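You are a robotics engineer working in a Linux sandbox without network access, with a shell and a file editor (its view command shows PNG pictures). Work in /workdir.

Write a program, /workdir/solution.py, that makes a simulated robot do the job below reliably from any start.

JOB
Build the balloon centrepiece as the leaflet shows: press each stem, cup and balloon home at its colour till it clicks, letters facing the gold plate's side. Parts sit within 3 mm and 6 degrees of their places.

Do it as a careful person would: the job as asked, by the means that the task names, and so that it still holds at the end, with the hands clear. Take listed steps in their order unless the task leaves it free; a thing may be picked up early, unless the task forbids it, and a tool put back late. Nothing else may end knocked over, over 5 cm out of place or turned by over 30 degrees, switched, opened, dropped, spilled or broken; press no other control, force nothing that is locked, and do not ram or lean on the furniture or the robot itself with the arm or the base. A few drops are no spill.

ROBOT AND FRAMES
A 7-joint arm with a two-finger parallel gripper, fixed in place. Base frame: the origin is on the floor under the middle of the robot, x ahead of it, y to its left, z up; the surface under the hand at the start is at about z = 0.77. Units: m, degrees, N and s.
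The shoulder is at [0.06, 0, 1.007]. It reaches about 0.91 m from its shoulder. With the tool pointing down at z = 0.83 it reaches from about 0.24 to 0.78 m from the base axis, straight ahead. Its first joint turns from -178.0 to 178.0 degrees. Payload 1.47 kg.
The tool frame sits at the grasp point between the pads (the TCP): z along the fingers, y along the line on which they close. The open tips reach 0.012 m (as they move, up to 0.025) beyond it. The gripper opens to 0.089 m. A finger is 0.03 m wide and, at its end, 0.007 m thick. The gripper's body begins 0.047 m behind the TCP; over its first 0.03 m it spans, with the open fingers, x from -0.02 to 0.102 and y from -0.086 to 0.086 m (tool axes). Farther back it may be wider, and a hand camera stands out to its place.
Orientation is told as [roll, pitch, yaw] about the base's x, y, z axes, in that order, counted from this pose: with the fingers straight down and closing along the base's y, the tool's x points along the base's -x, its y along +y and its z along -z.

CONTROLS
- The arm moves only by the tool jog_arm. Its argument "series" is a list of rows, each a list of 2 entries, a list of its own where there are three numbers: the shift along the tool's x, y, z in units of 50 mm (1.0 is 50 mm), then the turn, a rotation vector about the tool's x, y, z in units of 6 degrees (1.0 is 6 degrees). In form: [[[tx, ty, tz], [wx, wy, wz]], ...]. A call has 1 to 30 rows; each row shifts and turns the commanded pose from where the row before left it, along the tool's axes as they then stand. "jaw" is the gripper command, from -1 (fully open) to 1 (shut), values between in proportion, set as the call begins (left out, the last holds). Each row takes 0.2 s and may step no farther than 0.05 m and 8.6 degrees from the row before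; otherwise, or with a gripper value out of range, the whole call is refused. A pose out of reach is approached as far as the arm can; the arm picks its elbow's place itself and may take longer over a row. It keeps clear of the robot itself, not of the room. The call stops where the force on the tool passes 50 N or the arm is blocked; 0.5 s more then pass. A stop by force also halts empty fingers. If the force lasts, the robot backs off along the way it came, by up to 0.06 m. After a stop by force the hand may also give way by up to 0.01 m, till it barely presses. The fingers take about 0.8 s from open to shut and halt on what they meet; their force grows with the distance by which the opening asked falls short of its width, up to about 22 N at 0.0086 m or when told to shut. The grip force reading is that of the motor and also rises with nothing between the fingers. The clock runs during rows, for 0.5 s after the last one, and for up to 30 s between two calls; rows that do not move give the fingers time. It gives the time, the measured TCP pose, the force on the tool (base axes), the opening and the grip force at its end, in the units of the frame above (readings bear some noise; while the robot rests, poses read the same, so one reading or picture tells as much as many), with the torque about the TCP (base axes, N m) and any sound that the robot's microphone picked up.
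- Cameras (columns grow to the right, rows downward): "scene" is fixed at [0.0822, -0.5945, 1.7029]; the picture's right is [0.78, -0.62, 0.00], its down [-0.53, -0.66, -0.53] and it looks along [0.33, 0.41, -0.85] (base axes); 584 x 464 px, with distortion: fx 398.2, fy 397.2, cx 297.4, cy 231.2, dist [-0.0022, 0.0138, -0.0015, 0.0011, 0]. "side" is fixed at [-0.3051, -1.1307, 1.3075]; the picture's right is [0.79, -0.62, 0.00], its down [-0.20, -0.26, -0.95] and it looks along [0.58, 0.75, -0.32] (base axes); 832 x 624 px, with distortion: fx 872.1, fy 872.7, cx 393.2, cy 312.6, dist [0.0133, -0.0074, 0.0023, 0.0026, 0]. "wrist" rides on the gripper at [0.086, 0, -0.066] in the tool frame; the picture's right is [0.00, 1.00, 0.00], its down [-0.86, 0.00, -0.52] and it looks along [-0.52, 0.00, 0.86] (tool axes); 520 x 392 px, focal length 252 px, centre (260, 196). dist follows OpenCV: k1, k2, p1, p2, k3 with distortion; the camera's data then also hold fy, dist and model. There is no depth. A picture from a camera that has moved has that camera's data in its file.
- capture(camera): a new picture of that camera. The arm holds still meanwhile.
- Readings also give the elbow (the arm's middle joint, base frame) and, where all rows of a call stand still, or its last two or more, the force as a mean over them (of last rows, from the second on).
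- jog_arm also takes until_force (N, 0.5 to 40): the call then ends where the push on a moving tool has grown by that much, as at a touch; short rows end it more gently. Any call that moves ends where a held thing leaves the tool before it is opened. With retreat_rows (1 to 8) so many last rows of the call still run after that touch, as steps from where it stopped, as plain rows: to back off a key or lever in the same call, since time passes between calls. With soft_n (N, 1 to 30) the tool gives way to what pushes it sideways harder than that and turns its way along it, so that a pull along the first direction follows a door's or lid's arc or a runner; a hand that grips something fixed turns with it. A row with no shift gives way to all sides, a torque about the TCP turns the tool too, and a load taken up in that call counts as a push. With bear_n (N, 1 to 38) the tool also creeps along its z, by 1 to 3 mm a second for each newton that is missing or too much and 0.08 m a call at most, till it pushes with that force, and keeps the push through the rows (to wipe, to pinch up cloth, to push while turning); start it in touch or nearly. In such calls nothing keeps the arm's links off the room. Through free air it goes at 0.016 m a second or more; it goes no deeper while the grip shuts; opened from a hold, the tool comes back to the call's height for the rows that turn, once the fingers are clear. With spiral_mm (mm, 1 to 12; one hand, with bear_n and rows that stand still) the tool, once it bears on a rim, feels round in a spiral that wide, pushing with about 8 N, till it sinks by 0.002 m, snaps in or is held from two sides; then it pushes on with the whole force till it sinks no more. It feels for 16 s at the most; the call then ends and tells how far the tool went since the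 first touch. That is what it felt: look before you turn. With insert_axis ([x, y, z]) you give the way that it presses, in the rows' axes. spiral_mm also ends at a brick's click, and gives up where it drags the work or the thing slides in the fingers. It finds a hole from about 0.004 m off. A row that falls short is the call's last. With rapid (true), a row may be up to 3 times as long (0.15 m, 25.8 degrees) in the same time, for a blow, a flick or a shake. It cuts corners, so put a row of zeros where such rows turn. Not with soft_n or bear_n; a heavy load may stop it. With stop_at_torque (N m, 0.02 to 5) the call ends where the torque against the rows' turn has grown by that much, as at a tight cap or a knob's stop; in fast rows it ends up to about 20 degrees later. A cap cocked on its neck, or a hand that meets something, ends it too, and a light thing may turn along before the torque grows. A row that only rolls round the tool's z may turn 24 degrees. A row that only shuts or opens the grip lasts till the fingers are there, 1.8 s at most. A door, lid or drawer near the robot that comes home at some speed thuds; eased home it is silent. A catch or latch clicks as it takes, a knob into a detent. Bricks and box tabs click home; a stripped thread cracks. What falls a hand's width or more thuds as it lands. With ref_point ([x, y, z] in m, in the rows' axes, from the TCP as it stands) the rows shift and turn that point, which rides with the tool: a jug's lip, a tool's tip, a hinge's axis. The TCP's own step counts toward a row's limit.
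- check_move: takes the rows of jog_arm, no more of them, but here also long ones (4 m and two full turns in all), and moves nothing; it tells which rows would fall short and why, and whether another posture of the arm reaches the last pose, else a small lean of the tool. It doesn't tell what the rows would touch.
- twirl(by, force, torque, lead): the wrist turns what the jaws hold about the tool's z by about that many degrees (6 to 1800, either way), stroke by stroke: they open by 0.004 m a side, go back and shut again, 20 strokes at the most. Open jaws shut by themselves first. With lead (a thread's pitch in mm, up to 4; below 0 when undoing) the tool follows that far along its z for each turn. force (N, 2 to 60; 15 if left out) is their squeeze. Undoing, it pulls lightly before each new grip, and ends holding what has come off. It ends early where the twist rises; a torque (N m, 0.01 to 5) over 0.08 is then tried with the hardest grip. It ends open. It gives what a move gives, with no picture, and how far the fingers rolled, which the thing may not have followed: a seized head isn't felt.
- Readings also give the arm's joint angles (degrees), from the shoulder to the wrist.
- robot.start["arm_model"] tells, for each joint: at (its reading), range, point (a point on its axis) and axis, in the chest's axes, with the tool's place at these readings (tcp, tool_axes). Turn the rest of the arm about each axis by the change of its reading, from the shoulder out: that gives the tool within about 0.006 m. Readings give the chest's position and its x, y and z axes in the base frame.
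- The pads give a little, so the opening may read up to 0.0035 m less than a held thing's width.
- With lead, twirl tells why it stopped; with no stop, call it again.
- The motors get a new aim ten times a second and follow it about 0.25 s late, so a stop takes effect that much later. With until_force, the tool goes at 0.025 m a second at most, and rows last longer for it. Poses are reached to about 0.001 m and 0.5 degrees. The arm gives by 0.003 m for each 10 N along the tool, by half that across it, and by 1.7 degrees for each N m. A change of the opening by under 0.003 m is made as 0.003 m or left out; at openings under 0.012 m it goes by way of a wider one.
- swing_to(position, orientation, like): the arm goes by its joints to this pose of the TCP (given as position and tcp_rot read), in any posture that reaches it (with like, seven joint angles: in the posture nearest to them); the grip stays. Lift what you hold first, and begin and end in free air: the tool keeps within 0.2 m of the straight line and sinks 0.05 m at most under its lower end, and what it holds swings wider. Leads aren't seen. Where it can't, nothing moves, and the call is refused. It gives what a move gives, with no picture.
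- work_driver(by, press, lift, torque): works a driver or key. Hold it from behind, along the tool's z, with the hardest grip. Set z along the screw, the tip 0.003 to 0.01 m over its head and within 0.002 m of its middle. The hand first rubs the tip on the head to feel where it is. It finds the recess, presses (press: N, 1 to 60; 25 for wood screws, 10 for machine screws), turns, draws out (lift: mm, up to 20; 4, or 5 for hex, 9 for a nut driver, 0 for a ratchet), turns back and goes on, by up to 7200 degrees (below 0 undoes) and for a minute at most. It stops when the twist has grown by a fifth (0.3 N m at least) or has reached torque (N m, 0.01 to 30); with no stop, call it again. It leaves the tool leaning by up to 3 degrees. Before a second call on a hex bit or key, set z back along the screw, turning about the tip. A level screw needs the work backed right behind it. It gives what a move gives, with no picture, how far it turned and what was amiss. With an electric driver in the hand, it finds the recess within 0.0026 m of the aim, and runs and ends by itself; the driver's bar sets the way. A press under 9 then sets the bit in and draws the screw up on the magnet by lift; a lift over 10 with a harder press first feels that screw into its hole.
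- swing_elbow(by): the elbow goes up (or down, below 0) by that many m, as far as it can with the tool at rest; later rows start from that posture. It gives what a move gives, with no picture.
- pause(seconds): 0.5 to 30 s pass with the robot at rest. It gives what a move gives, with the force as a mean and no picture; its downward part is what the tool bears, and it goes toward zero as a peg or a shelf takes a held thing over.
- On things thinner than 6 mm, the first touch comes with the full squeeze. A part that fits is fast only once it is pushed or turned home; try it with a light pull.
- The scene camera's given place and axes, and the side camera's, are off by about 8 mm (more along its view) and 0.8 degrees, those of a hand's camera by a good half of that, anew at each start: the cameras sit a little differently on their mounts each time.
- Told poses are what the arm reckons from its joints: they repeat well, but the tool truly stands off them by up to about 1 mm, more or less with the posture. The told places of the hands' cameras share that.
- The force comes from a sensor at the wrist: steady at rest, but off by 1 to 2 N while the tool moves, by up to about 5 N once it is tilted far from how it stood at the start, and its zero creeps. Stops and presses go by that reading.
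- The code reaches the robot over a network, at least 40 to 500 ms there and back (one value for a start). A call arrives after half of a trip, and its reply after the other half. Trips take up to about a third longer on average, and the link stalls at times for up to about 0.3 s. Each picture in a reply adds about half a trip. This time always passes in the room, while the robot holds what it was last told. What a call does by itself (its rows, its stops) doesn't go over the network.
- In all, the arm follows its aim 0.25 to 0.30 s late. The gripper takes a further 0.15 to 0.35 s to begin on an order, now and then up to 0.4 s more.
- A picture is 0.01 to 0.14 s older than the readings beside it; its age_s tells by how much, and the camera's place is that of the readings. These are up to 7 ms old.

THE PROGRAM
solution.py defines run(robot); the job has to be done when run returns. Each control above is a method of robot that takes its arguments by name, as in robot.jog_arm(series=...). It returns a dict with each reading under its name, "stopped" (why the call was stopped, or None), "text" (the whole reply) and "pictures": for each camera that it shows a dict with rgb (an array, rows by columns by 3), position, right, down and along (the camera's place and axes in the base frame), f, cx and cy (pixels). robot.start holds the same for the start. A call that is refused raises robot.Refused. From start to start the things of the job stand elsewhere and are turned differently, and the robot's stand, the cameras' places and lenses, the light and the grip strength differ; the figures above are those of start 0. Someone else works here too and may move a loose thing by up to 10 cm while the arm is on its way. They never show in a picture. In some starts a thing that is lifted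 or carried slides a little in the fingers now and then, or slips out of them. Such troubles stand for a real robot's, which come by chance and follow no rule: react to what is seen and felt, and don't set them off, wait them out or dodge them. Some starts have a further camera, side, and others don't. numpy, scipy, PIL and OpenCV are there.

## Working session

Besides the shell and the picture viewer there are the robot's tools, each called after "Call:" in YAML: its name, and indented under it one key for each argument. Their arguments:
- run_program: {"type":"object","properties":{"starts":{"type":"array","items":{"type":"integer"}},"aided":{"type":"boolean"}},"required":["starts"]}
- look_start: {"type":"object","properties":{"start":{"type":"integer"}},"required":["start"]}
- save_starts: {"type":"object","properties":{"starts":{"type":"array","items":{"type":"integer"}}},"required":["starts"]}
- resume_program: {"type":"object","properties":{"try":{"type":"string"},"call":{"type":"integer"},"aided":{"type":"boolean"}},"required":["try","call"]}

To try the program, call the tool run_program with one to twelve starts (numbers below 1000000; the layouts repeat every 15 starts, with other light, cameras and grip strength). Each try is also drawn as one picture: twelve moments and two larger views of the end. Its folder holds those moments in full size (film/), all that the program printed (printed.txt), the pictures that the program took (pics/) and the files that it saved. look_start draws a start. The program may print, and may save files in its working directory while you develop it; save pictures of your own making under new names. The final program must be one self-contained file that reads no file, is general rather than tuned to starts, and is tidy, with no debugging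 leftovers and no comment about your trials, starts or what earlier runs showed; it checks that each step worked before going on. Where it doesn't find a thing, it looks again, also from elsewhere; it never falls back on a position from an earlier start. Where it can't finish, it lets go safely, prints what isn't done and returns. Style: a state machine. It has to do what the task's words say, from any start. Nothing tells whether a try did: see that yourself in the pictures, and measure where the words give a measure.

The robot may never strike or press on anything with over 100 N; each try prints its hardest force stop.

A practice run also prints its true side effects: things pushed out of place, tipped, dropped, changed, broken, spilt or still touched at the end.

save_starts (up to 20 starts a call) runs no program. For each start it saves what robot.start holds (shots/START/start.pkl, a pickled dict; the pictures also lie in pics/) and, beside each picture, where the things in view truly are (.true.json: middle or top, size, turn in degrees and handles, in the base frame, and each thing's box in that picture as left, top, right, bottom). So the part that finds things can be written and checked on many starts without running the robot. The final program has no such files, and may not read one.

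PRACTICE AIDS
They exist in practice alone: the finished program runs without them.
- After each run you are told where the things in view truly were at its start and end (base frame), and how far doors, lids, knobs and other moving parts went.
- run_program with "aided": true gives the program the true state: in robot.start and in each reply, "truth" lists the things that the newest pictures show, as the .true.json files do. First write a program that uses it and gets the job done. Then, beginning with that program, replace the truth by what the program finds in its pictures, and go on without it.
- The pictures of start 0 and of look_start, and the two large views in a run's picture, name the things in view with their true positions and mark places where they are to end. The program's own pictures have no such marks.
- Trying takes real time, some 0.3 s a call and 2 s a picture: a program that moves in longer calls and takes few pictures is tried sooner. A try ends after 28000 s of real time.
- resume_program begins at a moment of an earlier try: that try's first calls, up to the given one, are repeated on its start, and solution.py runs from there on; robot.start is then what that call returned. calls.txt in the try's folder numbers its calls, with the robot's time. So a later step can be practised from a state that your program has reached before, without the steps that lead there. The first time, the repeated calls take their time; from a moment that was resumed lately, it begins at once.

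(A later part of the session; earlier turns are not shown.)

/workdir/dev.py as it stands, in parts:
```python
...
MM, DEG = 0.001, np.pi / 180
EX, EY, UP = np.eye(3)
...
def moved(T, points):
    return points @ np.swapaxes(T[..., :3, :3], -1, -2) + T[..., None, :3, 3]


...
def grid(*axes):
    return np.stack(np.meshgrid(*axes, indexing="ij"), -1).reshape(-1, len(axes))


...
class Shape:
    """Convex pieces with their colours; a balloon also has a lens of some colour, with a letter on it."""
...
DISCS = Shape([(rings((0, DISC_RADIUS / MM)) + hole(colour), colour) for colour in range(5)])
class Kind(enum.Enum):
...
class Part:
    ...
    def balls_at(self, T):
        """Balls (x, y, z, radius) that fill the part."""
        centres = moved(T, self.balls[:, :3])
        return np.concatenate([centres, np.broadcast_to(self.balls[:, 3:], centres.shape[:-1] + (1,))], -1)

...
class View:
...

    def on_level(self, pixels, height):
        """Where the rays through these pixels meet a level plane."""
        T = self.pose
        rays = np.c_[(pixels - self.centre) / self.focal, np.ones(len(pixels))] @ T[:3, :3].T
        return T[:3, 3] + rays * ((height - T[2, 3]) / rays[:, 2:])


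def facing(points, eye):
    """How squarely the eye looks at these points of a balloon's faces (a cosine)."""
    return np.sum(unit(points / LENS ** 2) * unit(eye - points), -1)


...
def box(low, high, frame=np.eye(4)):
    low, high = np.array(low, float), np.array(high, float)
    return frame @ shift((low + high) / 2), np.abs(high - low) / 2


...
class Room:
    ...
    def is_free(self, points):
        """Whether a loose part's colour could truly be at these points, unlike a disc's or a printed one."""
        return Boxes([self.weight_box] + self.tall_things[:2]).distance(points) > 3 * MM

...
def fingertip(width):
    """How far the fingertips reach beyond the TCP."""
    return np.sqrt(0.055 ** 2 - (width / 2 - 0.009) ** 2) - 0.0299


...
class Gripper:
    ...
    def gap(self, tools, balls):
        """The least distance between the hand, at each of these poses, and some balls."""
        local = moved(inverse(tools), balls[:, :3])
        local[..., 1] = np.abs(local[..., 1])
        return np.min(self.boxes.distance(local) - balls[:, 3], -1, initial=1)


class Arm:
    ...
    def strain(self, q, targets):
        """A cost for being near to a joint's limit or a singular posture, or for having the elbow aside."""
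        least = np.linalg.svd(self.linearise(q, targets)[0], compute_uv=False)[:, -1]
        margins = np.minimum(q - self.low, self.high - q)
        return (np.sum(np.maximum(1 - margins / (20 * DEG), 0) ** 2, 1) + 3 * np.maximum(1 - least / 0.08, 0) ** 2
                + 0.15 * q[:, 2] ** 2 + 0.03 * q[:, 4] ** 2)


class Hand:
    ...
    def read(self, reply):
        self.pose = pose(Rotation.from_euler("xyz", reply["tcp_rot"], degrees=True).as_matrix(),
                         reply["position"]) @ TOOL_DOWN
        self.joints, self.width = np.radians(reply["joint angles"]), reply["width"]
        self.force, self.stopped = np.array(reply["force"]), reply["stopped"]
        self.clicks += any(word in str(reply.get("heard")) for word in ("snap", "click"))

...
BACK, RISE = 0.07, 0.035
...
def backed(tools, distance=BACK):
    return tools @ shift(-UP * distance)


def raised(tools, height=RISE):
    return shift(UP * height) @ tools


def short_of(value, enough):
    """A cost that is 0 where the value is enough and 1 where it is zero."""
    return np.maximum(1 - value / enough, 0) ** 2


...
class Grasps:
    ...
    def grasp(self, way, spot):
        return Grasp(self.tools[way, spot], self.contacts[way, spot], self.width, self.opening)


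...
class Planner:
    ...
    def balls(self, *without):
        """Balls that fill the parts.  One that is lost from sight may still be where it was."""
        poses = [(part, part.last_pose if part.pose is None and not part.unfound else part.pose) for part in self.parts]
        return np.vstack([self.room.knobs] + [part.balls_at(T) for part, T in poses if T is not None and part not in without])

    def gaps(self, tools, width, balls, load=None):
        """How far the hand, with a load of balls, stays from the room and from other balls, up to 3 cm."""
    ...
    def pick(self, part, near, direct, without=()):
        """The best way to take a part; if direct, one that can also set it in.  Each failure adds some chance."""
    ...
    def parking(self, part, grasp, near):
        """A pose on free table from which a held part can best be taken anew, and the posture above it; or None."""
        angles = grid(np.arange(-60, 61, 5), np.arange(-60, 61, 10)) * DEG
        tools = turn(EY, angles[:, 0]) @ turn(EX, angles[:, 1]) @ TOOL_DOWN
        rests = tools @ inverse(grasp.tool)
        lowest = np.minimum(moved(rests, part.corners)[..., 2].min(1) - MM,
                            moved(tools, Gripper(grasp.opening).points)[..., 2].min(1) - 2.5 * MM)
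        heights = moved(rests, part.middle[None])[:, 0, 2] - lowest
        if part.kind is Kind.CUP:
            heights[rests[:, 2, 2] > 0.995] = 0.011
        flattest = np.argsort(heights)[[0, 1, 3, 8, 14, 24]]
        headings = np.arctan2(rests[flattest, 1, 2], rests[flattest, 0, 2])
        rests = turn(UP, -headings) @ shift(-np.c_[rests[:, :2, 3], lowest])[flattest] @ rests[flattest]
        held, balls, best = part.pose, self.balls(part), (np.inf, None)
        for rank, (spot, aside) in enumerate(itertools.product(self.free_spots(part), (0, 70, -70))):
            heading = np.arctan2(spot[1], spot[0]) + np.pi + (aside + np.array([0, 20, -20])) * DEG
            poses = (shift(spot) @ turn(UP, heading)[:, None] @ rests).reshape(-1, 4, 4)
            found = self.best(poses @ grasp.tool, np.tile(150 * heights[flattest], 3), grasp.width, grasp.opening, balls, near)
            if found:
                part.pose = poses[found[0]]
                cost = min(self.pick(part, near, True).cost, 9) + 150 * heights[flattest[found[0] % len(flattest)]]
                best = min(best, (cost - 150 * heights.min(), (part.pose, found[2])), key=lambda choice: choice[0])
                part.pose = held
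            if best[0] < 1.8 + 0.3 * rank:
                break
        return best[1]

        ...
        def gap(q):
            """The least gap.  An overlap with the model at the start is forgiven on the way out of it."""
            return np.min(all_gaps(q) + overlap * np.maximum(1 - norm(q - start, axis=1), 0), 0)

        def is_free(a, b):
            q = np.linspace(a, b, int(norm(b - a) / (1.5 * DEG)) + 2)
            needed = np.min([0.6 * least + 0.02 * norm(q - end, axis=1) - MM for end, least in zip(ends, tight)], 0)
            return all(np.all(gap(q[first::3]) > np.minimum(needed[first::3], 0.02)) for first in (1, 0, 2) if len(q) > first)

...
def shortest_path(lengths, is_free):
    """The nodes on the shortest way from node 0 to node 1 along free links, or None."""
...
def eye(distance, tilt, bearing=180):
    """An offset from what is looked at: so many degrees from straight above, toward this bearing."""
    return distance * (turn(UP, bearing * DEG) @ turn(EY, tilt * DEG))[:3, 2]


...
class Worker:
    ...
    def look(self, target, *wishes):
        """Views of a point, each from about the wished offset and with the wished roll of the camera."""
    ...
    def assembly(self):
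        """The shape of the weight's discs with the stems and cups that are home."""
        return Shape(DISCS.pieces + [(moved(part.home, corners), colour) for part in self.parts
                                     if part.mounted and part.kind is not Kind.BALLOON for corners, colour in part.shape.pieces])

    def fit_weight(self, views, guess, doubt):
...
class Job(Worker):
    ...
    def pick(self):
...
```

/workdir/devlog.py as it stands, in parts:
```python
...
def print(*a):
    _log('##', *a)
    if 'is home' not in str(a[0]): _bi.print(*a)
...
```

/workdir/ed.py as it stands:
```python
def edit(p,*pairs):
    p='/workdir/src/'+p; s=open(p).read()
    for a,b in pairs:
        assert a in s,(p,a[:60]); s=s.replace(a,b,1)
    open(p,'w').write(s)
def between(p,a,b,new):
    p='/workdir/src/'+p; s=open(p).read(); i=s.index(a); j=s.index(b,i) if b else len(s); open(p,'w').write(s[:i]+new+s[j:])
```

Call:
run_program:
  starts: [20061,20066,20058,20038,20045,20006,20053,20068,20034,20014,20070,10009]
  aided: true

```text
start 20061: the program ran to its end; ended at 115 s after 84 calls; force stops 0; side effects: none; picture: runs/030_start20061/film.png
truly, at the start (base frame, m): balloon weight middle [0.638, -0.09, 0.787], turned -82.0 degrees; pink balloon stem middle [0.607, 0.29, 0.808], turned -90.0 degrees; orange balloon stem middle [0.607, 0.17, 0.831], turned -90.0 degrees; teal balloon stem middle [0.607, 0.33, 0.853], turned -90.0 degrees; purple balloon stem middle [0.607, 0.25, 0.831], turned -90.0 degrees; blue balloon stem middle [0.607, 0.21, 0.808], turned -90.0 degrees; pink balloon cup middle [0.568, 0.201, 0.788], turned 4.0 degrees; orange balloon cup middle [0.569, 0.38, 0.78], turned 90.0 degrees; teal balloon cup middle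 [0.489, 0.094, 0.78], turned 73.0 degrees; purple balloon cup middle [0.517, 0.29, 0.796], turned -90.0 degrees; blue balloon cup middle [0.517, 0.25, 0.796], turned -90.0 degrees; pink foil balloon middle [0.647, -0.34, 0.832], turned -90.0 degrees; orange foil balloon middle [0.494, -0.503, 0.791], turned -5.0 degrees; teal foil balloon middle [0.663, -0.515, 0.788], turned -137.0 degrees; purple foil balloon middle [0.467, -0.34, 0.832], turned -90.0 degrees; blue foil balloon middle [0.622, -0.408, 0.811], turned 103.0 degrees
truly, at the end (base frame, m): balloon weight middle [0.638, -0.09, 0.787], turned -82.0 degrees; pink balloon stem middle [0.607, 0.29, 0.808], turned -90.0 degrees; orange balloon stem middle [0.607, 0.17, 0.831], turned -90.0 degrees; teal balloon stem middle [0.607, 0.33, 0.853], turned -90.0 degrees; purple balloon stem middle [0.607, 0.25, 0.831], turned -90.0 degrees; blue balloon stem middle [0.607, 0.21, 0.808], turned -90.0 degrees; pink balloon cup middle [0.568, 0.201, 0.788], turned 4.0 degrees; orange balloon cup middle [0.569, 0.38, 0.78], turned 90.0 degrees; teal balloon cup middle [0.489, 0.094, 0.78], turned 73.0 degrees; purple balloon cup middle [0.517, 0.29, 0.796], turned -90.0 degrees; blue balloon cup middle [0.517, 0.25, 0.796], turned -90.0 degrees; pink foil balloon middle [0.647, -0.34, 0.832], turned -90.0 degrees; orange foil balloon middle [0.494, -0.503, 0.791], turned -5.0 degrees; teal foil balloon middle [0.663, -0.515, 0.788], turned -137.0 degrees; purple foil balloon middle [0.467, -0.34, 0.832], turned -90.0 degrees; blue foil balloon middle [0.622, -0.408, 0.811], turned 103.0 degrees

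start 20066: the program ran to its end; ended at 126 s after 75 calls; force stops 0; side effects: none; picture: runs/030_start20066/film.png
truly, at the start (base frame, m): balloon weight middle [0.511, -0.119, 0.787], turned -100.0 degrees; pink balloon stem middle [0.505, 0.247, 0.808], turned -88.0 degrees; orange balloon stem middle [0.508, 0.127, 0.831], turned -88.0 degrees; teal balloon stem middle [0.504, 0.287, 0.853], turned -88.0 degrees; purple balloon stem middle [0.506, 0.207, 0.831], turned -88.0 degrees; blue balloon stem middle [0.467, 0.147, 0.785], turned 143.0 degrees; pink balloon cup middle [0.417, 0.164, 0.796], turned -88.0 degrees; orange balloon cup middle [0.366, 0.327, 0.78], turned 127.0 degrees; teal balloon cup middle [0.418, 0.124, 0.796], turned -88.0 degrees; purple balloon cup middle [0.415, 0.244, 0.796], turned -88.0 degrees; blue balloon cup middle [0.416, 0.204, 0.796], turned -88.0 degrees; pink foil balloon middle [0.55, -0.574, 0.794], turned -78.0 degrees; orange foil balloon middle [0.36, -0.489, 0.832], turned -92.0 degrees; teal foil balloon middle [0.485, -0.555, 0.792], turned 8.0 degrees; purple foil balloon middle [0.363, -0.389, 0.832], turned -92.0 degrees; blue foil balloon middle [0.452, -0.442, 0.832], turned -92.0 degrees
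truly, at the end (base frame, m): balloon weight middle [0.511, -0.119, 0.787], turned -100.0 degrees; pink balloon stem middle [0.505, 0.247, 0.808], turned -88.0 degrees; orange balloon stem middle [0.508, 0.127, 0.831], turned -88.0 degrees; teal balloon stem middle [0.504, 0.287, 0.853], turned -88.0 degrees; purple balloon stem middle [0.506, 0.207, 0.831], turned -88.0 degrees; blue balloon stem middle [0.467, 0.147, 0.785], turned 143.0 degrees; pink balloon cup middle [0.417, 0.164, 0.796], turned -88.0 degrees; orange balloon cup middle [0.366, 0.327, 0.78], turned 127.0 degrees; teal balloon cup middle [0.418, 0.124, 0.796], turned -88.0 degrees; purple balloon cup middle [0.415, 0.244, 0.796], turned -88.0 degrees; blue balloon cup middle [0.416, 0.204, 0.796], turned -88.0 degrees; pink foil balloon middle [0.55, -0.574, 0.794], turned -78.0 degrees; orange foil balloon middle [0.36, -0.489, 0.832], turned -92.0 degrees; teal foil balloon middle [0.485, -0.555, 0.792], turned 8.0 degrees; purple foil balloon middle [0.363, -0.389, 0.832], turned -92.0 degrees; blue foil balloon middle [0.452, -0.442, 0.832], turned -92.0 degrees

start 20058: the program ran to its end; ended at 117 s after 79 calls; force stops 0; side effects: none; picture: runs/030_start20058/film.png
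truly, at the start (base frame, m): balloon weight middle [0.494, -0.024, 0.787], turned -88.0 degrees; pink balloon stem middle [0.488, 0.382, 0.777], turned 32.0 degrees; orange balloon stem middle [0.491, 0.263, 0.831], turned -67.0 degrees; teal balloon stem middle [0.427, 0.41, 0.853], turned -67.0 degrees; purple balloon stem middle [0.459, 0.336, 0.831], turned -67.0 degrees; blue balloon stem middle [0.449, 0.249, 0.785], turned 147.0 degrees; pink balloon cup middle [0.392, 0.264, 0.796], turned -67.0 degrees; orange balloon cup middle [0.301, 0.387, 0.785], turned 178.0 degrees; teal balloon cup middle [0.408, 0.227, 0.796], turned -67.0 degrees; purple balloon cup middle [0.361, 0.337, 0.796], turned -67.0 degrees; blue balloon cup middle [0.376, 0.301, 0.796], turned -67.0 degrees; pink foil balloon middle [0.485, -0.273, 0.832], turned -88.0 degrees; orange foil balloon middle [0.342, -0.455, 0.788], turned -38.0 degrees; teal foil balloon middle [0.582, -0.362, 0.788], turned 5.0 degrees; purple foil balloon middle [0.354, -0.347, 0.8], turned 41.0 degrees; blue foil balloon middle [0.489, -0.436, 0.793], turned 158.0 degrees
truly, at the end (base frame, m): balloon weight middle [0.494, -0.024, 0.787], turned -88.0 degrees; pink balloon stem middle [0.488, 0.382, 0.777], turned 32.0 degrees; orange balloon stem middle [0.491, 0.263, 0.831], turned -67.0 degrees; teal balloon stem middle [0.427, 0.41, 0.853], turned -67.0 degrees; purple balloon stem middle [0.459, 0.336, 0.831], turned -67.0 degrees; blue balloon stem middle [0.449, 0.249, 0.785], turned 147.0 degrees; pink balloon cup middle [0.392, 0.264, 0.796], turned -67.0 degrees; orange balloon cup middle [0.301, 0.387, 0.785], turned 178.0 degrees; teal balloon cup middle [0.408, 0.227, 0.796],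 turned -67.0 degrees; purple balloon cup middle [0.361, 0.337, 0.796], turned -67.0 degrees; blue balloon cup middle [0.376, 0.301, 0.796], turned -67.0 degrees; pink foil balloon middle [0.485, -0.273, 0.832], turned -88.0 degrees; orange foil balloon middle [0.342, -0.455, 0.788], turned -38.0 degrees; teal foil balloon middle [0.582, -0.362, 0.788], turned 5.0 degrees; purple foil balloon middle [0.354, -0.347, 0.8], turned 41.0 degrees; blue foil balloon middle [0.489, -0.436, 0.793], turned 158.0 degrees

start 20038: the program ran to its end; ended at 103 s after 78 calls; force stops 0; side effects: none; picture: runs/030_start20038/film.png
truly, at the start (base frame, m): balloon weight middle [0.688, -0.016, 0.787], turned -87.0 degrees; pink balloon stem middle [0.563, 0.342, 0.785], turned -65.0 degrees; orange balloon stem middle [0.632, 0.23, 0.831], turned -82.0 degrees; teal balloon stem middle [0.611, 0.388, 0.853], turned -82.0 degrees; purple balloon stem middle [0.621, 0.309, 0.831], turned -82.0 degrees; blue balloon stem middle [0.568, 0.209, 0.785], turned -60.0 degrees; pink balloon cup middle [0.538, 0.257, 0.796], turned -82.0 degrees; orange balloon cup middle [0.522, 0.376, 0.796], turned -82.0 degrees; teal balloon cup middle [0.524, 0.182, 0.784], turned -104.0 degrees; purple balloon cup middle [0.527, 0.337, 0.796], turned -82.0 degrees; blue balloon cup middle [0.532, 0.297, 0.796], turned -82.0 degrees; pink foil balloon middle [0.68, -0.292, 0.832], turned -86.0 degrees; orange foil balloon middle [0.507, -0.404, 0.832], turned -86.0 degrees; teal foil balloon middle [0.687, -0.391, 0.832], turned -86.0 degrees; purple foil balloon middle [0.538, -0.172, 0.788], turned -97.0 degrees; blue foil balloon middle [0.594, -0.348, 0.832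], turned -86.0 degrees
truly, at the end (base frame, m): balloon weight middle [0.688, -0.016, 0.787], turned -87.0 degrees; pink balloon stem middle [0.563, 0.342, 0.785], turned -65.0 degrees; orange balloon stem middle [0.632, 0.23, 0.831], turned -82.0 degrees; teal balloon stem middle [0.611, 0.388, 0.853], turned -82.0 degrees; purple balloon stem middle [0.621, 0.309, 0.831], turned -82.0 degrees; blue balloon stem middle [0.568, 0.209, 0.785], turned -60.0 degrees; pink balloon cup middle [0.538, 0.257, 0.796], turned -82.0 degrees; orange balloon cup middle [0.522, 0.376, 0.796], turned -82.0 degrees; teal balloon cup middle [0.524, 0.182, 0.784], turned -104.0 degrees; purple balloon cup middle [0.527, 0.337, 0.796], turned -82.0 degrees; blue balloon cup middle [0.532, 0.297, 0.796], turned -82.0 degrees; pink foil balloon middle [0.68, -0.292, 0.832], turned -86.0 degrees; orange foil balloon middle [0.507, -0.404, 0.832], turned -86.0 degrees; teal foil balloon middle [0.687, -0.391, 0.832], turned -86.0 degrees; purple foil balloon middle [0.538, -0.172, 0.788], turned -97.0 degrees; blue foil balloon middle [0.594, -0.348, 0.832], turned -86.0 degrees

start 20045: the program ran to its end; ended at 117 s after 77 calls; force stops 0; side effects: none; picture: runs/030_start20045/film.png
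truly, at the start (base frame, m): balloon weight middle [0.656, 0.09, 0.787], turned -86.0 degrees; pink balloon stem middle [0.552, 0.452, 0.785], turned -2.0 degrees; orange balloon stem middle [0.618, 0.36, 0.831], turned -74.0 degrees; teal balloon stem middle [0.574, 0.514, 0.853], turned -74.0 degrees; purple balloon stem middle [0.596, 0.437, 0.831], turned -74.0 degrees; blue balloon stem middle [0.556, 0.403, 0.785], turned -58.0 degrees; pink balloon cup middle [0.52, 0.374, 0.796], turned -74.0 degrees; orange balloon cup middle [0.487, 0.489, 0.796], turned -74.0 degrees; teal balloon cup middle [0.545, 0.288, 0.78], turned -80.0 degrees; purple balloon cup middle [0.498, 0.451, 0.796], turned -74.0 degrees; blue balloon cup middle [0.509, 0.412, 0.796], turned -74.0 degrees; pink foil balloon middle [0.724, -0.316, 0.788], turned -24.0 degrees; orange foil balloon middle [0.464, -0.357, 0.791], turned 58.0 degrees; teal foil balloon middle [0.591, -0.352, 0.792], turned 4.0 degrees; purple foil balloon middle [0.511, -0.16, 0.805], turned -134.0 degrees; blue foil balloon middle [0.557, -0.24, 0.832], turned -90.0 degrees
truly, at the end (base frame, m): balloon weight middle [0.656, 0.09, 0.787], turned -86.0 degrees; pink balloon stem middle [0.552, 0.452, 0.785], turned -2.0 degrees; orange balloon stem middle [0.618, 0.36, 0.831], turned -74.0 degrees; teal balloon stem middle [0.574, 0.514, 0.853], turned -74.0 degrees; purple balloon stem middle [0.596, 0.437, 0.831], turned -74.0 degrees; blue balloon stem middle [0.556, 0.403, 0.785], turned -58.0 degrees; pink balloon cup middle [0.52, 0.374, 0.796], turned -74.0 degrees; orange balloon cup middle [0.487, 0.489, 0.796], turned -74.0 degrees; teal balloon cup middle [0.545, 0.288, 0.78], turned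 -80.0 degrees; purple balloon cup middle [0.498, 0.451, 0.796], turned -74.0 degrees; blue balloon cup middle [0.509, 0.412, 0.796], turned -74.0 degrees; pink foil balloon middle [0.724, -0.316, 0.788], turned -24.0 degrees; orange foil balloon middle [0.464, -0.357, 0.791], turned 58.0 degrees; teal foil balloon middle [0.591, -0.352, 0.792], turned 4.0 degrees; purple foil balloon middle [0.511, -0.16, 0.805], turned -134.0 degrees; blue foil balloon middle [0.557, -0.24, 0.832], turned -90.0 degrees

start 20006: the program ran to its end; ended at 112 s after 67 calls; force stops 0; side effects: none; picture: runs/030_start20006/film.png
truly, at the start (base frame, m): balloon weight middle [0.511, -0.119, 0.787], turned -100.0 degrees; pink balloon stem middle [0.505, 0.247, 0.808], turned -88.0 degrees; orange balloon stem middle [0.508, 0.127, 0.831], turned -88.0 degrees; teal balloon stem middle [0.504, 0.287, 0.853], turned -88.0 degrees; purple balloon stem middle [0.506, 0.207, 0.831], turned -88.0 degrees; blue balloon stem middle [0.467, 0.147, 0.785], turned 143.0 degrees; pink balloon cup middle [0.417, 0.164, 0.796], turned -88.0 degrees; orange balloon cup middle [0.366, 0.327, 0.78], turned 127.0 degrees; teal balloon cup middle [0.418, 0.124, 0.796], turned -88.0 degrees; purple balloon cup middle [0.415, 0.244, 0.796], turned -88.0 degrees; blue balloon cup middle [0.416, 0.204, 0.796], turned -88.0 degrees; pink foil balloon middle [0.55, -0.574, 0.794], turned -78.0 degrees; orange foil balloon middle [0.36, -0.489, 0.832], turned -92.0 degrees; teal foil balloon middle [0.485, -0.555, 0.792], turned 8.0 degrees; purple foil balloon middle [0.363, -0.389, 0.832], turned -92.0 degrees; blue foil balloon middle [0.452, -0.442, 0.832], turned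 -92.0 degrees
truly, at the end (base frame, m): balloon weight middle [0.511, -0.119, 0.787], turned -100.0 degrees; pink balloon stem middle [0.505, 0.247, 0.808], turned -88.0 degrees; orange balloon stem middle [0.508, 0.127, 0.831], turned -88.0 degrees; teal balloon stem middle [0.504, 0.287, 0.853], turned -88.0 degrees; purple balloon stem middle [0.506, 0.207, 0.831], turned -88.0 degrees; blue balloon stem middle [0.467, 0.147, 0.785], turned 143.0 degrees; pink balloon cup middle [0.417, 0.164, 0.796], turned -88.0 degrees; orange balloon cup middle [0.366, 0.327, 0.78], turned 127.0 degrees; teal balloon cup middle [0.418, 0.124, 0.796], turned -88.0 degrees; purple balloon cup middle [0.415, 0.244, 0.796], turned -88.0 degrees; blue balloon cup middle [0.416, 0.204, 0.796], turned -88.0 degrees; pink foil balloon middle [0.55, -0.574, 0.794], turned -78.0 degrees; orange foil balloon middle [0.36, -0.489, 0.832], turned -92.0 degrees; teal foil balloon middle [0.485, -0.555, 0.792], turned 8.0 degrees; purple foil balloon middle [0.363, -0.389, 0.832], turned -92.0 degrees; blue foil balloon middle [0.452, -0.442, 0.832], turned -92.0 degrees

start 20053: the program ran to its end; ended at 102 s after 78 calls; force stops 0; side effects: none; picture: runs/030_start20053/film.png
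truly, at the start (base frame, m): balloon weight middle [0.688, -0.016, 0.787], turned -87.0 degrees; pink balloon stem middle [0.563, 0.342, 0.785], turned -65.0 degrees; orange balloon stem middle [0.632, 0.23, 0.831], turned -82.0 degrees; teal balloon stem middle [0.611, 0.388, 0.853], turned -82.0 degrees; purple balloon stem middle [0.621, 0.309, 0.831], turned -82.0 degrees; blue balloon stem middle [0.568, 0.209, 0.785], turned -60.0 degrees; pink balloon cup middle [0.538, 0.257, 0.796], turned -82.0 degrees; orange balloon cup middle [0.522, 0.376, 0.796], turned -82.0 degrees; teal balloon cup middle [0.524, 0.182, 0.784], turned -104.0 degrees; purple balloon cup middle [0.527, 0.337, 0.796], turned -82.0 degrees; blue balloon cup middle [0.532, 0.297, 0.796], turned -82.0 degrees; pink foil balloon middle [0.68, -0.292, 0.832], turned -86.0 degrees; orange foil balloon middle [0.507, -0.404, 0.832], turned -86.0 degrees; teal foil balloon middle [0.687, -0.391, 0.832], turned -86.0 degrees; purple foil balloon middle [0.538, -0.172, 0.788], turned -97.0 degrees; blue foil balloon middle [0.594, -0.348, 0.832], turned -86.0 degrees
truly, at the end (base frame, m): balloon weight middle [0.688, -0.016, 0.787], turned -87.0 degrees; pink balloon stem middle [0.563, 0.342, 0.785], turned -65.0 degrees; orange balloon stem middle [0.632, 0.23, 0.831], turned -82.0 degrees; teal balloon stem middle [0.611, 0.388, 0.853], turned -82.0 degrees; purple balloon stem middle [0.621, 0.309, 0.831], turned -82.0 degrees; blue balloon stem middle [0.568, 0.209, 0.785], turned -60.0 degrees; pink balloon cup middle [0.538, 0.257, 0.796], turned -82.0 degrees; orange balloon cup middle [0.522, 0.376, 0.796], turned -82.0 degrees; teal balloon cup middle [0.524, 0.182, 0.784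], turned -104.0 degrees; purple balloon cup middle [0.527, 0.337, 0.796], turned -82.0 degrees; blue balloon cup middle [0.532, 0.297, 0.796], turned -82.0 degrees; pink foil balloon middle [0.68, -0.292, 0.832], turned -86.0 degrees; orange foil balloon middle [0.507, -0.404, 0.832], turned -86.0 degrees; teal foil balloon middle [0.687, -0.391, 0.832], turned -86.0 degrees; purple foil balloon middle [0.538, -0.172, 0.788], turned -97.0 degrees; blue foil balloon middle [0.594, -0.348, 0.832], turned -86.0 degrees

start 20068: the program ran to its end; ended at 110 s after 76 calls; force stops 0; side effects: none; picture: runs/030_start20068/film.png
truly, at the start (base frame, m): balloon weight middle [0.688, -0.016, 0.787], turned -87.0 degrees; pink balloon stem middle [0.563, 0.342, 0.785], turned -65.0 degrees; orange balloon stem middle [0.632, 0.23, 0.831], turned -82.0 degrees; teal balloon stem middle [0.611, 0.388, 0.853], turned -82.0 degrees; purple balloon stem middle [0.621, 0.309, 0.831], turned -82.0 degrees; blue balloon stem middle [0.568, 0.209, 0.785], turned -60.0 degrees; pink balloon cup middle [0.538, 0.257, 0.796], turned -82.0 degrees; orange balloon cup middle [0.522, 0.376, 0.796], turned -82.0 degrees; teal balloon cup middle [0.524, 0.182, 0.784], turned -104.0 degrees; purple balloon cup middle [0.527, 0.337, 0.796], turned -82.0 degrees; blue balloon cup middle [0.532, 0.297, 0.796], turned -82.0 degrees; pink foil balloon middle [0.68, -0.292, 0.832], turned -86.0 degrees; orange foil balloon middle [0.507, -0.404, 0.832], turned -86.0 degrees; teal foil balloon middle [0.687, -0.391, 0.832], turned -86.0 degrees; purple foil balloon middle [0.538, -0.172, 0.788], turned -97.0 degrees; blue foil balloon middle [0.594, -0.348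, 0.832], turned -86.0 degrees
truly, at the end (base frame, m): balloon weight middle [0.688, -0.016, 0.787], turned -87.0 degrees; pink balloon stem middle [0.563, 0.342, 0.785], turned -65.0 degrees; orange balloon stem middle [0.632, 0.23, 0.831], turned -82.0 degrees; teal balloon stem middle [0.611, 0.388, 0.853], turned -82.0 degrees; purple balloon stem middle [0.621, 0.309, 0.831], turned -82.0 degrees; blue balloon stem middle [0.568, 0.209, 0.785], turned -60.0 degrees; pink balloon cup middle [0.538, 0.257, 0.796], turned -82.0 degrees; orange balloon cup middle [0.522, 0.376, 0.796], turned -82.0 degrees; teal balloon cup middle [0.524, 0.182, 0.784], turned -104.0 degrees; purple balloon cup middle [0.527, 0.337, 0.796], turned -82.0 degrees; blue balloon cup middle [0.532, 0.297, 0.796], turned -82.0 degrees; pink foil balloon middle [0.68, -0.292, 0.832], turned -86.0 degrees; orange foil balloon middle [0.507, -0.404, 0.832], turned -86.0 degrees; teal foil balloon middle [0.687, -0.391, 0.832], turned -86.0 degrees; purple foil balloon middle [0.538, -0.172, 0.788], turned -97.0 degrees; blue foil balloon middle [0.594, -0.348, 0.832], turned -86.0 degrees

start 20034: the program ran to its end; ended at 127 s after 80 calls; force stops 0; side effects: none; picture: runs/030_start20034/film.png
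truly, at the start (base frame, m): balloon weight middle [0.6, -0.021, 0.787], turned -93.0 degrees; pink balloon stem middle [0.613, 0.345, 0.808], turned -85.0 degrees; orange balloon stem middle [0.625, 0.226, 0.831], turned -85.0 degrees; teal balloon stem middle [0.61, 0.385, 0.853], turned -85.0 degrees; purple balloon stem middle [0.617, 0.305, 0.831], turned -85.0 degrees; blue balloon stem middle [0.588, 0.23, 0.785], turned 4.0 degrees; pink balloon cup middle [0.531, 0.257, 0.796], turned -85.0 degrees; orange balloon cup middle [0.52, 0.377, 0.796], turned -85.0 degrees; teal balloon cup middle [0.535, 0.217, 0.796], turned -85.0 degrees; purple balloon cup middle [0.524, 0.337, 0.796], turned -85.0 degrees; blue balloon cup middle [0.528, 0.297, 0.796], turned -85.0 degrees; pink foil balloon middle [0.761, -0.366, 0.788], turned 169.0 degrees; orange foil balloon middle [0.434, -0.418, 0.79], turned -106.0 degrees; teal foil balloon middle [0.661, -0.388, 0.832], turned -92.0 degrees; purple foil balloon middle [0.527, -0.327, 0.799], turned 138.0 degrees; blue foil balloon middle [0.573, -0.335, 0.832], turned -92.0 degrees
truly, at the end (base frame, m): balloon weight middle [0.6, -0.021, 0.787], turned -93.0 degrees; pink balloon stem middle [0.613, 0.345, 0.808], turned -85.0 degrees; orange balloon stem middle [0.625, 0.226, 0.831], turned -85.0 degrees; teal balloon stem middle [0.61, 0.385, 0.853], turned -85.0 degrees; purple balloon stem middle [0.617, 0.305, 0.831], turned -85.0 degrees; blue balloon stem middle [0.588, 0.23, 0.785], turned 4.0 degrees; pink balloon cup middle [0.531, 0.257, 0.796], turned -85.0 degrees; orange balloon cup middle [0.52, 0.377, 0.796], turned -85.0 degrees; teal balloon cup middle [0.535, 0.217, 0.796], turned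 -85.0 degrees; purple balloon cup middle [0.524, 0.337, 0.796], turned -85.0 degrees; blue balloon cup middle [0.528, 0.297, 0.796], turned -85.0 degrees; pink foil balloon middle [0.761, -0.366, 0.788], turned 169.0 degrees; orange foil balloon middle [0.434, -0.418, 0.79], turned -106.0 degrees; teal foil balloon middle [0.661, -0.388, 0.832], turned -92.0 degrees; purple foil balloon middle [0.527, -0.327, 0.799], turned 138.0 degrees; blue foil balloon middle [0.573, -0.335, 0.832], turned -92.0 degrees

start 20014: the program ran to its end; ended at 124 s after 84 calls; force stops 0; side effects: none; picture: runs/030_start20014/film.png
truly, at the start (base frame, m): balloon weight middle [0.606, -0.106, 0.787], turned -93.0 degrees; pink balloon stem middle [0.643, 0.273, 0.777], turned 0.0 degrees; orange balloon stem middle [0.603, 0.131, 0.831], turned -86.0 degrees; teal balloon stem middle [0.592, 0.29, 0.853], turned -86.0 degrees; purple balloon stem middle [0.597, 0.211, 0.831], turned -86.0 degrees; blue balloon stem middle [0.569, 0.17, 0.785], turned 13.0 degrees; pink balloon cup middle [0.51, 0.165, 0.796], turned -86.0 degrees; orange balloon cup middle [0.478, 0.304, 0.787], turned 167.0 degrees; teal balloon cup middle [0.513, 0.125, 0.796], turned -86.0 degrees; purple balloon cup middle [0.505, 0.244, 0.796], turned -86.0 degrees; blue balloon cup middle [0.508, 0.205, 0.796], turned -86.0 degrees; pink foil balloon middle [0.647, -0.39, 0.832], turned -90.0 degrees; orange foil balloon middle [0.511, -0.551, 0.792], turned -20.0 degrees; teal foil balloon middle [0.601, -0.55, 0.793], turned -1.0 degrees; purple foil balloon middle [0.526, -0.436, 0.828], turned -105.0 degrees; blue foil balloon middle [0.562, -0.441, 0.832], turned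 -96.0 degrees
truly, at the end (base frame, m): balloon weight middle [0.606, -0.106, 0.787], turned -93.0 degrees; pink balloon stem middle [0.643, 0.273, 0.777], turned 0.0 degrees; orange balloon stem middle [0.603, 0.131, 0.831], turned -86.0 degrees; teal balloon stem middle [0.592, 0.29, 0.853], turned -86.0 degrees; purple balloon stem middle [0.597, 0.211, 0.831], turned -86.0 degrees; blue balloon stem middle [0.569, 0.17, 0.785], turned 13.0 degrees; pink balloon cup middle [0.51, 0.165, 0.796], turned -86.0 degrees; orange balloon cup middle [0.478, 0.304, 0.787], turned 167.0 degrees; teal balloon cup middle [0.513, 0.125, 0.796], turned -86.0 degrees; purple balloon cup middle [0.505, 0.244, 0.796], turned -86.0 degrees; blue balloon cup middle [0.508, 0.205, 0.796], turned -86.0 degrees; pink foil balloon middle [0.647, -0.39, 0.832], turned -90.0 degrees; orange foil balloon middle [0.511, -0.551, 0.792], turned -20.0 degrees; teal foil balloon middle [0.601, -0.55, 0.793], turned -1.0 degrees; purple foil balloon middle [0.526, -0.436, 0.828], turned -105.0 degrees; blue foil balloon middle [0.562, -0.441, 0.832], turned -96.0 degrees

start 20070: the program ran to its end; ended at 110 s after 73 calls; force stops 0; side effects: none; picture: runs/030_start20070/film.png
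truly, at the start (base frame, m): balloon weight middle [0.504, -0.076, 0.787], turned -86.0 degrees; pink balloon stem middle [0.407, 0.281, 0.785], turned 34.0 degrees; orange balloon stem middle [0.457, 0.17, 0.831], turned -90.0 degrees; teal balloon stem middle [0.457, 0.33, 0.853], turned -90.0 degrees; purple balloon stem middle [0.457, 0.25, 0.831], turned -90.0 degrees; blue balloon stem middle [0.513, 0.21, 0.777], turned 161.0 degrees; pink balloon cup middle [0.367, 0.21, 0.796], turned -90.0 degrees; orange balloon cup middle [0.305, 0.357, 0.78], turned 154.0 degrees; teal balloon cup middle [0.374, 0.139, 0.786], turned -104.0 degrees; purple balloon cup middle [0.367, 0.29, 0.796], turned -90.0 degrees; blue balloon cup middle [0.367, 0.25, 0.796], turned -90.0 degrees; pink foil balloon middle [0.548, -0.457, 0.793], turned 130.0 degrees; orange foil balloon middle [0.366, -0.512, 0.79], turned -8.0 degrees; teal foil balloon middle [0.641, -0.452, 0.788], turned 23.0 degrees; purple foil balloon middle [0.341, -0.267, 0.788], turned -147.0 degrees; blue foil balloon middle [0.41, -0.394, 0.832], turned -87.0 degrees
truly, at the end (base frame, m): balloon weight middle [0.504, -0.076, 0.787], turned -86.0 degrees; pink balloon stem middle [0.407, 0.281, 0.785], turned 34.0 degrees; orange balloon stem middle [0.457, 0.17, 0.831], turned -90.0 degrees; teal balloon stem middle [0.457, 0.33, 0.853], turned -90.0 degrees; purple balloon stem middle [0.457, 0.25, 0.831], turned -90.0 degrees; blue balloon stem middle [0.513, 0.21, 0.777], turned 161.0 degrees; pink balloon cup middle [0.367, 0.21, 0.796], turned -90.0 degrees; orange balloon cup middle [0.305, 0.357, 0.78], turned 154.0 degrees; teal balloon cup middle [0.374, 0.139, 0.786], turned -104.0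 degrees; purple balloon cup middle [0.367, 0.29, 0.796], turned -90.0 degrees; blue balloon cup middle [0.367, 0.25, 0.796], turned -90.0 degrees; pink foil balloon middle [0.548, -0.457, 0.793], turned 130.0 degrees; orange foil balloon middle [0.366, -0.512, 0.79], turned -8.0 degrees; teal foil balloon middle [0.641, -0.452, 0.788], turned 23.0 degrees; purple foil balloon middle [0.341, -0.267, 0.788], turned -147.0 degrees; blue foil balloon middle [0.41, -0.394, 0.832], turned -87.0 degrees

start 10009: the program ran to its end; ended at 135 s after 89 calls; force stops 0; side effects: none; picture: runs/030_start10009/film.png
truly, at the start (base frame, m): balloon weight middle [0.606, -0.106, 0.787], turned -93.0 degrees; pink balloon stem middle [0.643, 0.273, 0.777], turned 0.0 degrees; orange balloon stem middle [0.603, 0.131, 0.831], turned -86.0 degrees; teal balloon stem middle [0.592, 0.29, 0.853], turned -86.0 degrees; purple balloon stem middle [0.597, 0.211, 0.831], turned -86.0 degrees; blue balloon stem middle [0.569, 0.17, 0.785], turned 13.0 degrees; pink balloon cup middle [0.51, 0.165, 0.796], turned -86.0 degrees; orange balloon cup middle [0.478, 0.304, 0.787], turned 167.0 degrees; teal balloon cup middle [0.513, 0.125, 0.796], turned -86.0 degrees; purple balloon cup middle [0.505, 0.244, 0.796], turned -86.0 degrees; blue balloon cup middle [0.508, 0.205, 0.796], turned -86.0 degrees; pink foil balloon middle [0.647, -0.39, 0.832], turned -90.0 degrees; orange foil balloon middle [0.511, -0.551, 0.792], turned -20.0 degrees; teal foil balloon middle [0.601, -0.55, 0.793], turned -1.0 degrees; purple foil balloon middle [0.526, -0.436, 0.828], turned -105.0 degrees; blue foil balloon middle [0.562, -0.441, 0.832], turned -96.0 degrees
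truly, at the end (base frame, m): balloon weight middle [0.606, -0.106, 0.787], turned -93.0 degrees; pink balloon stem middle [0.643, 0.273, 0.777], turned 0.0 degrees; orange balloon stem middle [0.603, 0.131, 0.831], turned -86.0 degrees; teal balloon stem middle [0.592, 0.29, 0.853], turned -86.0 degrees; purple balloon stem middle [0.597, 0.211, 0.831], turned -86.0 degrees; blue balloon stem middle [0.569, 0.17, 0.785], turned 13.0 degrees; pink balloon cup middle [0.51, 0.165, 0.796], turned -86.0 degrees; orange balloon cup middle [0.478, 0.304, 0.787], turned 167.0 degrees; teal balloon cup middle [0.513, 0.125, 0.796], turned -86.0 degrees; purple balloon cup middle [0.505, 0.244, 0.796], turned -86.0 degrees; blue balloon cup middle [0.508, 0.205, 0.796], turned -86.0 degrees; pink foil balloon middle [0.647, -0.39, 0.832], turned -90.0 degrees; orange foil balloon middle [0.511, -0.551, 0.792], turned -20.0 degrees; teal foil balloon middle [0.601, -0.55, 0.793], turned -1.0 degrees; purple foil balloon middle [0.526, -0.436, 0.828], turned -105.0 degrees; blue foil balloon middle [0.562, -0.441, 0.832], turned -96.0 degrees
```

```bash
cd /workdir
sed -i "s/'025')/'030')/" tmp/bench.py; for r in runs/030_*; do echo $r $(grep -c '^   v0' $r/log.txt) $(grep -h '##' $r/log.txt) $(grep -h 'mount' $r/log.txt); done; python3 tmp/bench.py 030
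```

```text
runs/030_start10009 18 mount [1.1 3.1 0.6 0.1 0.6 0.1] table 0.7693 bounds [ 360. 942.5 -577.5 414.9] 6
runs/030_start20006 18 mount [ 2.2 0.7 4.3 -0. -0. 0.1] table 0.7699 bounds [ 262.5 847.5 -577.5 411.9] 6
runs/030_start20014 18 mount [ 5.4 -1.3 -4.1 0.1 0.1 0.1] table 0.77 bounds [ 360. 945. -577.5 417.3] 6
runs/030_start20034 18 mount [ 2.7 -3.7 6.9 -0.4 0.3 0.1] table 0.7695 bounds [ 360. 945. -480. 512.1] 6
runs/030_start20038 18 mount [ -5.8 3.5 -10.2 -0.1 -0.1 -0.1] table 0.7696 bounds [ 410. 987.5 -480. 517.2] 6
runs/030_start20045 18 mount [ 2.8 4.7 9.1 -0.2 0.2 -0.3] table 0.7694 bounds [ 360. 947.5 -377.5 644.4] 6
runs/030_start20053 18 mount [-1.6 -3.5 0.6 -0.1 -0.1 0.5] table 0.7695 bounds [ 407.5 997.5 -480. 518.6] 6
runs/030_start20058 18 mount [-0.1 0.8 -6.8 -0.3 -0. 0.2] table 0.7693 bounds [ 230. 792.5 -480. 541.8] 6
runs/030_start20061 18 mount [-2.3 -2.8 -0.5 0.1 -0.1 0.1] table 0.7694 bounds [ 360. 942.5 -527.5 457. ] 6
runs/030_start20066 18 mount [ 2.2 -4.4 3.9 0.2 0. -0.3] table 0.7698 bounds [ 260. 842.5 -575. 411.8] 6
runs/030_start20068 18 mount [ 3.6 4.2 -1.3 0.4 -0.4 0.3] table 0.7698 bounds [ 407.5 995. -477.5 516.5] 6
runs/030_start20070 18 mount [-0.2 -3.8 -3.9 -0.4 -0. -0.2] table 0.7694 bounds [ 277.5 787.5 -527.5 452.9] 6
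 10009 g1.00 78  95  94  97  94  87  92  86  87  84  88  83  87  81  79  rms 0.82
 20006 g1.00 90  91  92  95  94  89  92  81  88  82  76  79  79  84  82  rms 0.64
 20014 g1.12 74  94  93  98  97  82  91  80  87  82  87  84  83  78  78  rms 0.55
 20034 g1.09 91  85  94  94  83  91  84  84  85  78  89  88  86  90  84  rms 0.65
 20038 g1.00 87  94  94  96  92  89  89  93  89  74  88  72  88  85  76  rms 0.51
 20045 g1.00 78  93  72! 95  80  79  82  90  82  74  90  86  85  87  78  rms 0.70
 20053 g1.00 87  96  94  96  94  91  92  95  91  84  89  86  89  86  85  rms 0.49
 20058 g1.00 88  90  96  96  92  94  93  90  89  86  75  84  89  89  85  rms 0.79
 20061 g1.00 85  92  91  96  96  92  65  92  88  86  79  86  90  85  88  rms 0.55
 20066 g1.00 93  96  96  98  95  89  96  90  94  89  85  86  85  87  88  rms 0.75
 20068 g1.00 87  90  95  97  95  90  73  91  88  83  89  86  84  87  86  rms 0.74
 20070 g1.17 84  94  94  95  95  93  94  93  83  79  93  82  89  90  80  rms 0.49
mean [0.85 0.93 0.86 0.96 0.92 0.89 0.87 0.89 0.88 0.82 0.86 0.84 0.86 0.86 0.82] 0.8731 bad 1 unsure 9
```

```bash
cd /workdir && awk 'length>120{print FILENAME":"FNR": "$0}' src/*.py; python3 -m pyflakes dev.py; python3 - <<'E'
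import ast,re
s=open('dev.py').read(); t=ast.parse(s)
names=set()
for n in ast.walk(t):
    if isinstance(n,(ast.FunctionDef,ast.ClassDef)): names.add(n.name)
    if isinstance(n,ast.Assign):
        for x in n.targets:
            for y in ast.walk(x):
                if isinstance(y,ast.Name): names.add(y.id)
                if isinstance(y,ast.Attribute): names.add(y.attr)
    if isinstance(n,(ast.Import,ast.ImportFrom)):
        for a in n.names: names.add(a.asname or a.name)
print([n for n in names if len(re.findall(r'\b'+n+r'\b',s))<2])
E
```

```text
src/35_room.py:161:         self.low_things += [box((-0.08, y - 0.015, 0), (0.08, y + 0.015, 0.026), balloon_rack) for y in (-0.09, 0, 0.09)]
src/50_plan.py:117:         return np.vstack([self.room.knobs] + [part.balls_at(T) for part, T in poses if T is not None and part not in without])
src/50_plan.py:144:         steps = [(tools, opening, 0), (tools, width, 0)] + [(backed(tools, d), opening, d) for d in (0.01, 0.025, 0.045, BACK)]
src/50_plan.py:160:         cost[reached] = np.where(gap > 5 * MM, self.arm.strain(q[reached], targets[reached]) + short_of(gap, 0.04), np.inf)
src/50_plan.py:294:         spots = grid(room.front + np.arange(0.08, 0.45, 0.02), np.arange(room.right + 0.1, room.left, 0.02), [room.table])
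src/50_plan.py:322:             found = self.best(poses @ grasp.tool, np.tile(150 * heights[flattest], 3), grasp.width, grasp.opening, balls, near)
src/50_plan.py:336:         edge = np.c_[-0.014 * np.sign(np.round(turns[:, 2, 0], 3)), np.zeros(len(turns)), np.full(len(turns), fingertip(opening))]
src/50_plan.py:394:             return all(np.all(gap(q[first::3]) > np.minimum(needed[first::3], 0.02)) for first in (1, 0, 2) if len(q) > first)
src/50_plan.py:410:             path = shortest_path(cdist(places, places) + 0.1 * cdist(nodes, nodes) + 0.03, lambda pair: is_free(*nodes[pair]))
src/70_job.py:117:                                      if part.mounted and part.kind is not Kind.BALLOON for corners, colour in part.shape.pieces])
src/70_job.py:332:         views += self.look(weight[:3, 3], (eye(0.3, 35, 90 * first), -np.pi / 2 * first), (eye(0.27, 5), -np.pi / 2 * first),
src/70_job.py:333:                            (eye(0.28, 30), 0), (eye(0.27, 5), np.pi / 2 * first), (eye(0.3, 35, -90 * first), np.pi / 2 * first))
['ix_', 'align', 'find', 'recover', 'give_up', 'survey', 'press', 'choose', 'on_level', 'inspect']
python3.13: No module named pyflakes
```

```bash
cd /workdir && python3 - <<'E'
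from ed import *
between('30_vision.py','''
    def on_level''','''

def facing''','')
edit('35_room.py',('''        self.low_things += [box((-0.08, y - 0.015, 0), (0.08, y + 0.015, 0.026), balloon_rack) for y in (-0.09, 0, 0.09)]
''','''        self.low_things += [box((-0.08, y - 0.015, 0), (0.08, y + 0.015, 0.026), balloon_rack)
                            for y in (-0.09, 0, 0.09)]
'''))
edit('50_plan.py',
('''        poses = [(part, part.last_pose if part.pose is None and not part.unfound else part.pose) for part in self.parts]
        return np.vstack([self.room.knobs] + [part.balls_at(T) for part, T in poses if T is not None and part not in without])
''','''        poses = [(part, part.last_pose if part.pose is None and not part.unfound else part.pose)
                 for part in self.parts if part not in without]
        return np.vstack([self.room.knobs] + [part.balls_at(T) for part, T in poses if T is not None])
'''),
('''        steps = [(tools, opening, 0), (tools, width, 0)] + [(backed(tools, d), opening, d) for d in (0.01, 0.025, 0.045, BACK)]
        for poses, size, away in steps + [(raised(tools, d), width, d) for d in (0.015, RISE)]:
''','''        steps = [(backed(tools, away), opening, away) for away in (0, 0.01, 0.025, 0.045, BACK)]
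        for poses, size, away in steps + [(raised(tools, away), width, away) for away in (0, 0.015, RISE)]:
'''),
('''        cost[reached] = np.where(gap > 5 * MM, self.arm.strain(q[reached], targets[reached]) + short_of(gap, 0.04), np.inf)
''','''        strain = self.arm.strain(q[reached], targets[reached])
        cost[reached] = np.where(gap > 5 * MM, strain + short_of(gap, 0.04), np.inf)
'''),
('''        spots = grid(room.front + np.arange(0.08, 0.45, 0.02), np.arange(room.right + 0.1, room.left, 0.02), [room.table])
''','''        spots = grid(room.front + np.arange(0.08, 0.45, 0.02), np.arange(room.right + 0.1, room.left, 0.02),
                     [room.table])
'''),
('''            found = self.best(poses @ grasp.tool, np.tile(150 * heights[flattest], 3), grasp.width, grasp.opening, balls, near)
            if found:
                part.pose = poses[found[0]]
                cost = min(self.pick(part, near, True).cost, 9) + 150 * heights[flattest[found[0] % len(flattest)]]
                best = min(best, (cost - 150 * heights.min(), (part.pose, found[2])), key=lambda choice: choice[0])
''','''            found = self.best(poses @ grasp.tool, falls, grasp.width, grasp.opening, balls, near)
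            if found:
                part.pose = poses[found[0]]
                cost = min(self.pick(part, near, True).cost, 9) + falls[found[0]]
                best = min(best, (cost, (part.pose, found[2])), key=lambda choice: choice[0])
'''),
('''        held, balls, best = part.pose, self.balls(part), (np.inf, None)
''','''        falls = np.tile(150 * (heights[flattest] - heights.min()), 3)
        held, balls, best = part.pose, self.balls(part), (np.inf, None)
'''),
('''        edge = np.c_[-0.014 * np.sign(np.round(turns[:, 2, 0], 3)), np.zeros(len(turns)), np.full(len(turns), fingertip(opening))]
''','''        edge = np.outer(-0.014 * np.sign(np.round(turns[:, 2, 0], 3)), EX) + UP * fingertip(opening)
'''),
('''            return all(np.all(gap(q[first::3]) > np.minimum(needed[first::3], 0.02)) for first in (1, 0, 2) if len(q) > first)
''','''            return all(np.all(gap(q[first::3]) > np.minimum(needed[first::3], 0.02))
                       for first in (1, 0, 2) if len(q) > first)
'''),
('''            path = shortest_path(cdist(places, places) + 0.1 * cdist(nodes, nodes) + 0.03, lambda pair: is_free(*nodes[pair]))
''','''            lengths = cdist(places, places) + 0.1 * cdist(nodes, nodes) + 0.03
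            path = shortest_path(lengths, lambda pair: is_free(*nodes[pair]))
'''))
edit('70_job.py',
('''        return Shape(DISCS.pieces + [(moved(part.home, corners), colour) for part in self.parts
                                     if part.mounted and part.kind is not Kind.BALLOON for corners, colour in part.shape.pieces])
''','''        mounted = [part for part in self.parts if part.mounted and part.kind is not Kind.BALLOON]
        return Shape(DISCS.pieces + [(moved(part.home, corners), colour)
                                     for part in mounted for corners, colour in part.shape.pieces])
'''),
('''        views += self.look(weight[:3, 3], (eye(0.3, 35, 90 * first), -np.pi / 2 * first), (eye(0.27, 5), -np.pi / 2 * first),
                           (eye(0.28, 30), 0), (eye(0.27, 5), np.pi / 2 * first), (eye(0.3, 35, -90 * first), np.pi / 2 * first))
''','''        roll = np.pi / 2 * first
        views += self.look(weight[:3, 3], (eye(0.3, 35, 90 * first), -roll), (eye(0.27, 5), -roll), (eye(0.28, 30), 0),
                           (eye(0.27, 5), roll), (eye(0.3, 35, -90 * first), roll))
'''))
E
./build.sh log; awk 'length>120{print FILENAME":"FNR": "$0}' src/*.py; sed -n '/def level/,/^def facing/p' dev.py | tail -8; sed -n '/def pressing/,/def twisting/p' dev.py
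cat > chk.py <<'E'
# usage: paste-free check is done from the printed truth; this one reads the harness' files if there are any
import sys,os
for r in sys.argv[1:]: print(r,os.listdir(r)[:12])
E
ls runs/030_start10009 | grep -v pkl; head -c 600 runs/030_start10009/printed.txt
```

```text
        flags = cv2.WARP_INVERSE_MAP | (cv2.INTER_NEAREST if picture.dtype == np.uint8 else cv2.INTER_LINEAR)
        laid = cv2.warpPerspective(picture, warp, (int(shape[1]), int(shape[0])), flags=flags, borderValue=border)
        depths = warp[2, 2] + np.add.outer(warp[2, 1] * np.arange(shape[0]), warp[2, 0] * np.arange(shape[1]))
        laid[depths < 0.03] = border
        return laid


def facing(points, eye):
    def pressing(self, part, near):
        """A pose of the tool in its lean on top of a part, the opening for it, and the backed posture; or None."""
        opening = 0.018 if part.kind is Kind.CUP else 0.0
        turns = (SPINS[:, None] @ leaning([0, 12, 24, 36])).reshape(-1, 4, 4)
        edge = np.outer(-0.014 * np.sign(np.round(turns[:, 2, 0], 3)), EX) + UP * fingertip(opening)
        tools = shift(moved(part.pose, UP[None] * part.top)) @ turns @ shift(-edge)
        cost = 0.6 * (edge[:, 0] != 0) + 3 * (1 + turns[:, 2, 2])
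        found = self.best(tools, cost, opening, opening, self.balls(part), near)
        return found and (tools[found[0]], opening, found[1])

    def twisting(self, part, angle, near):
calls.txt
film
film.png
log.txt
pics
printed.txt
solution.py
```

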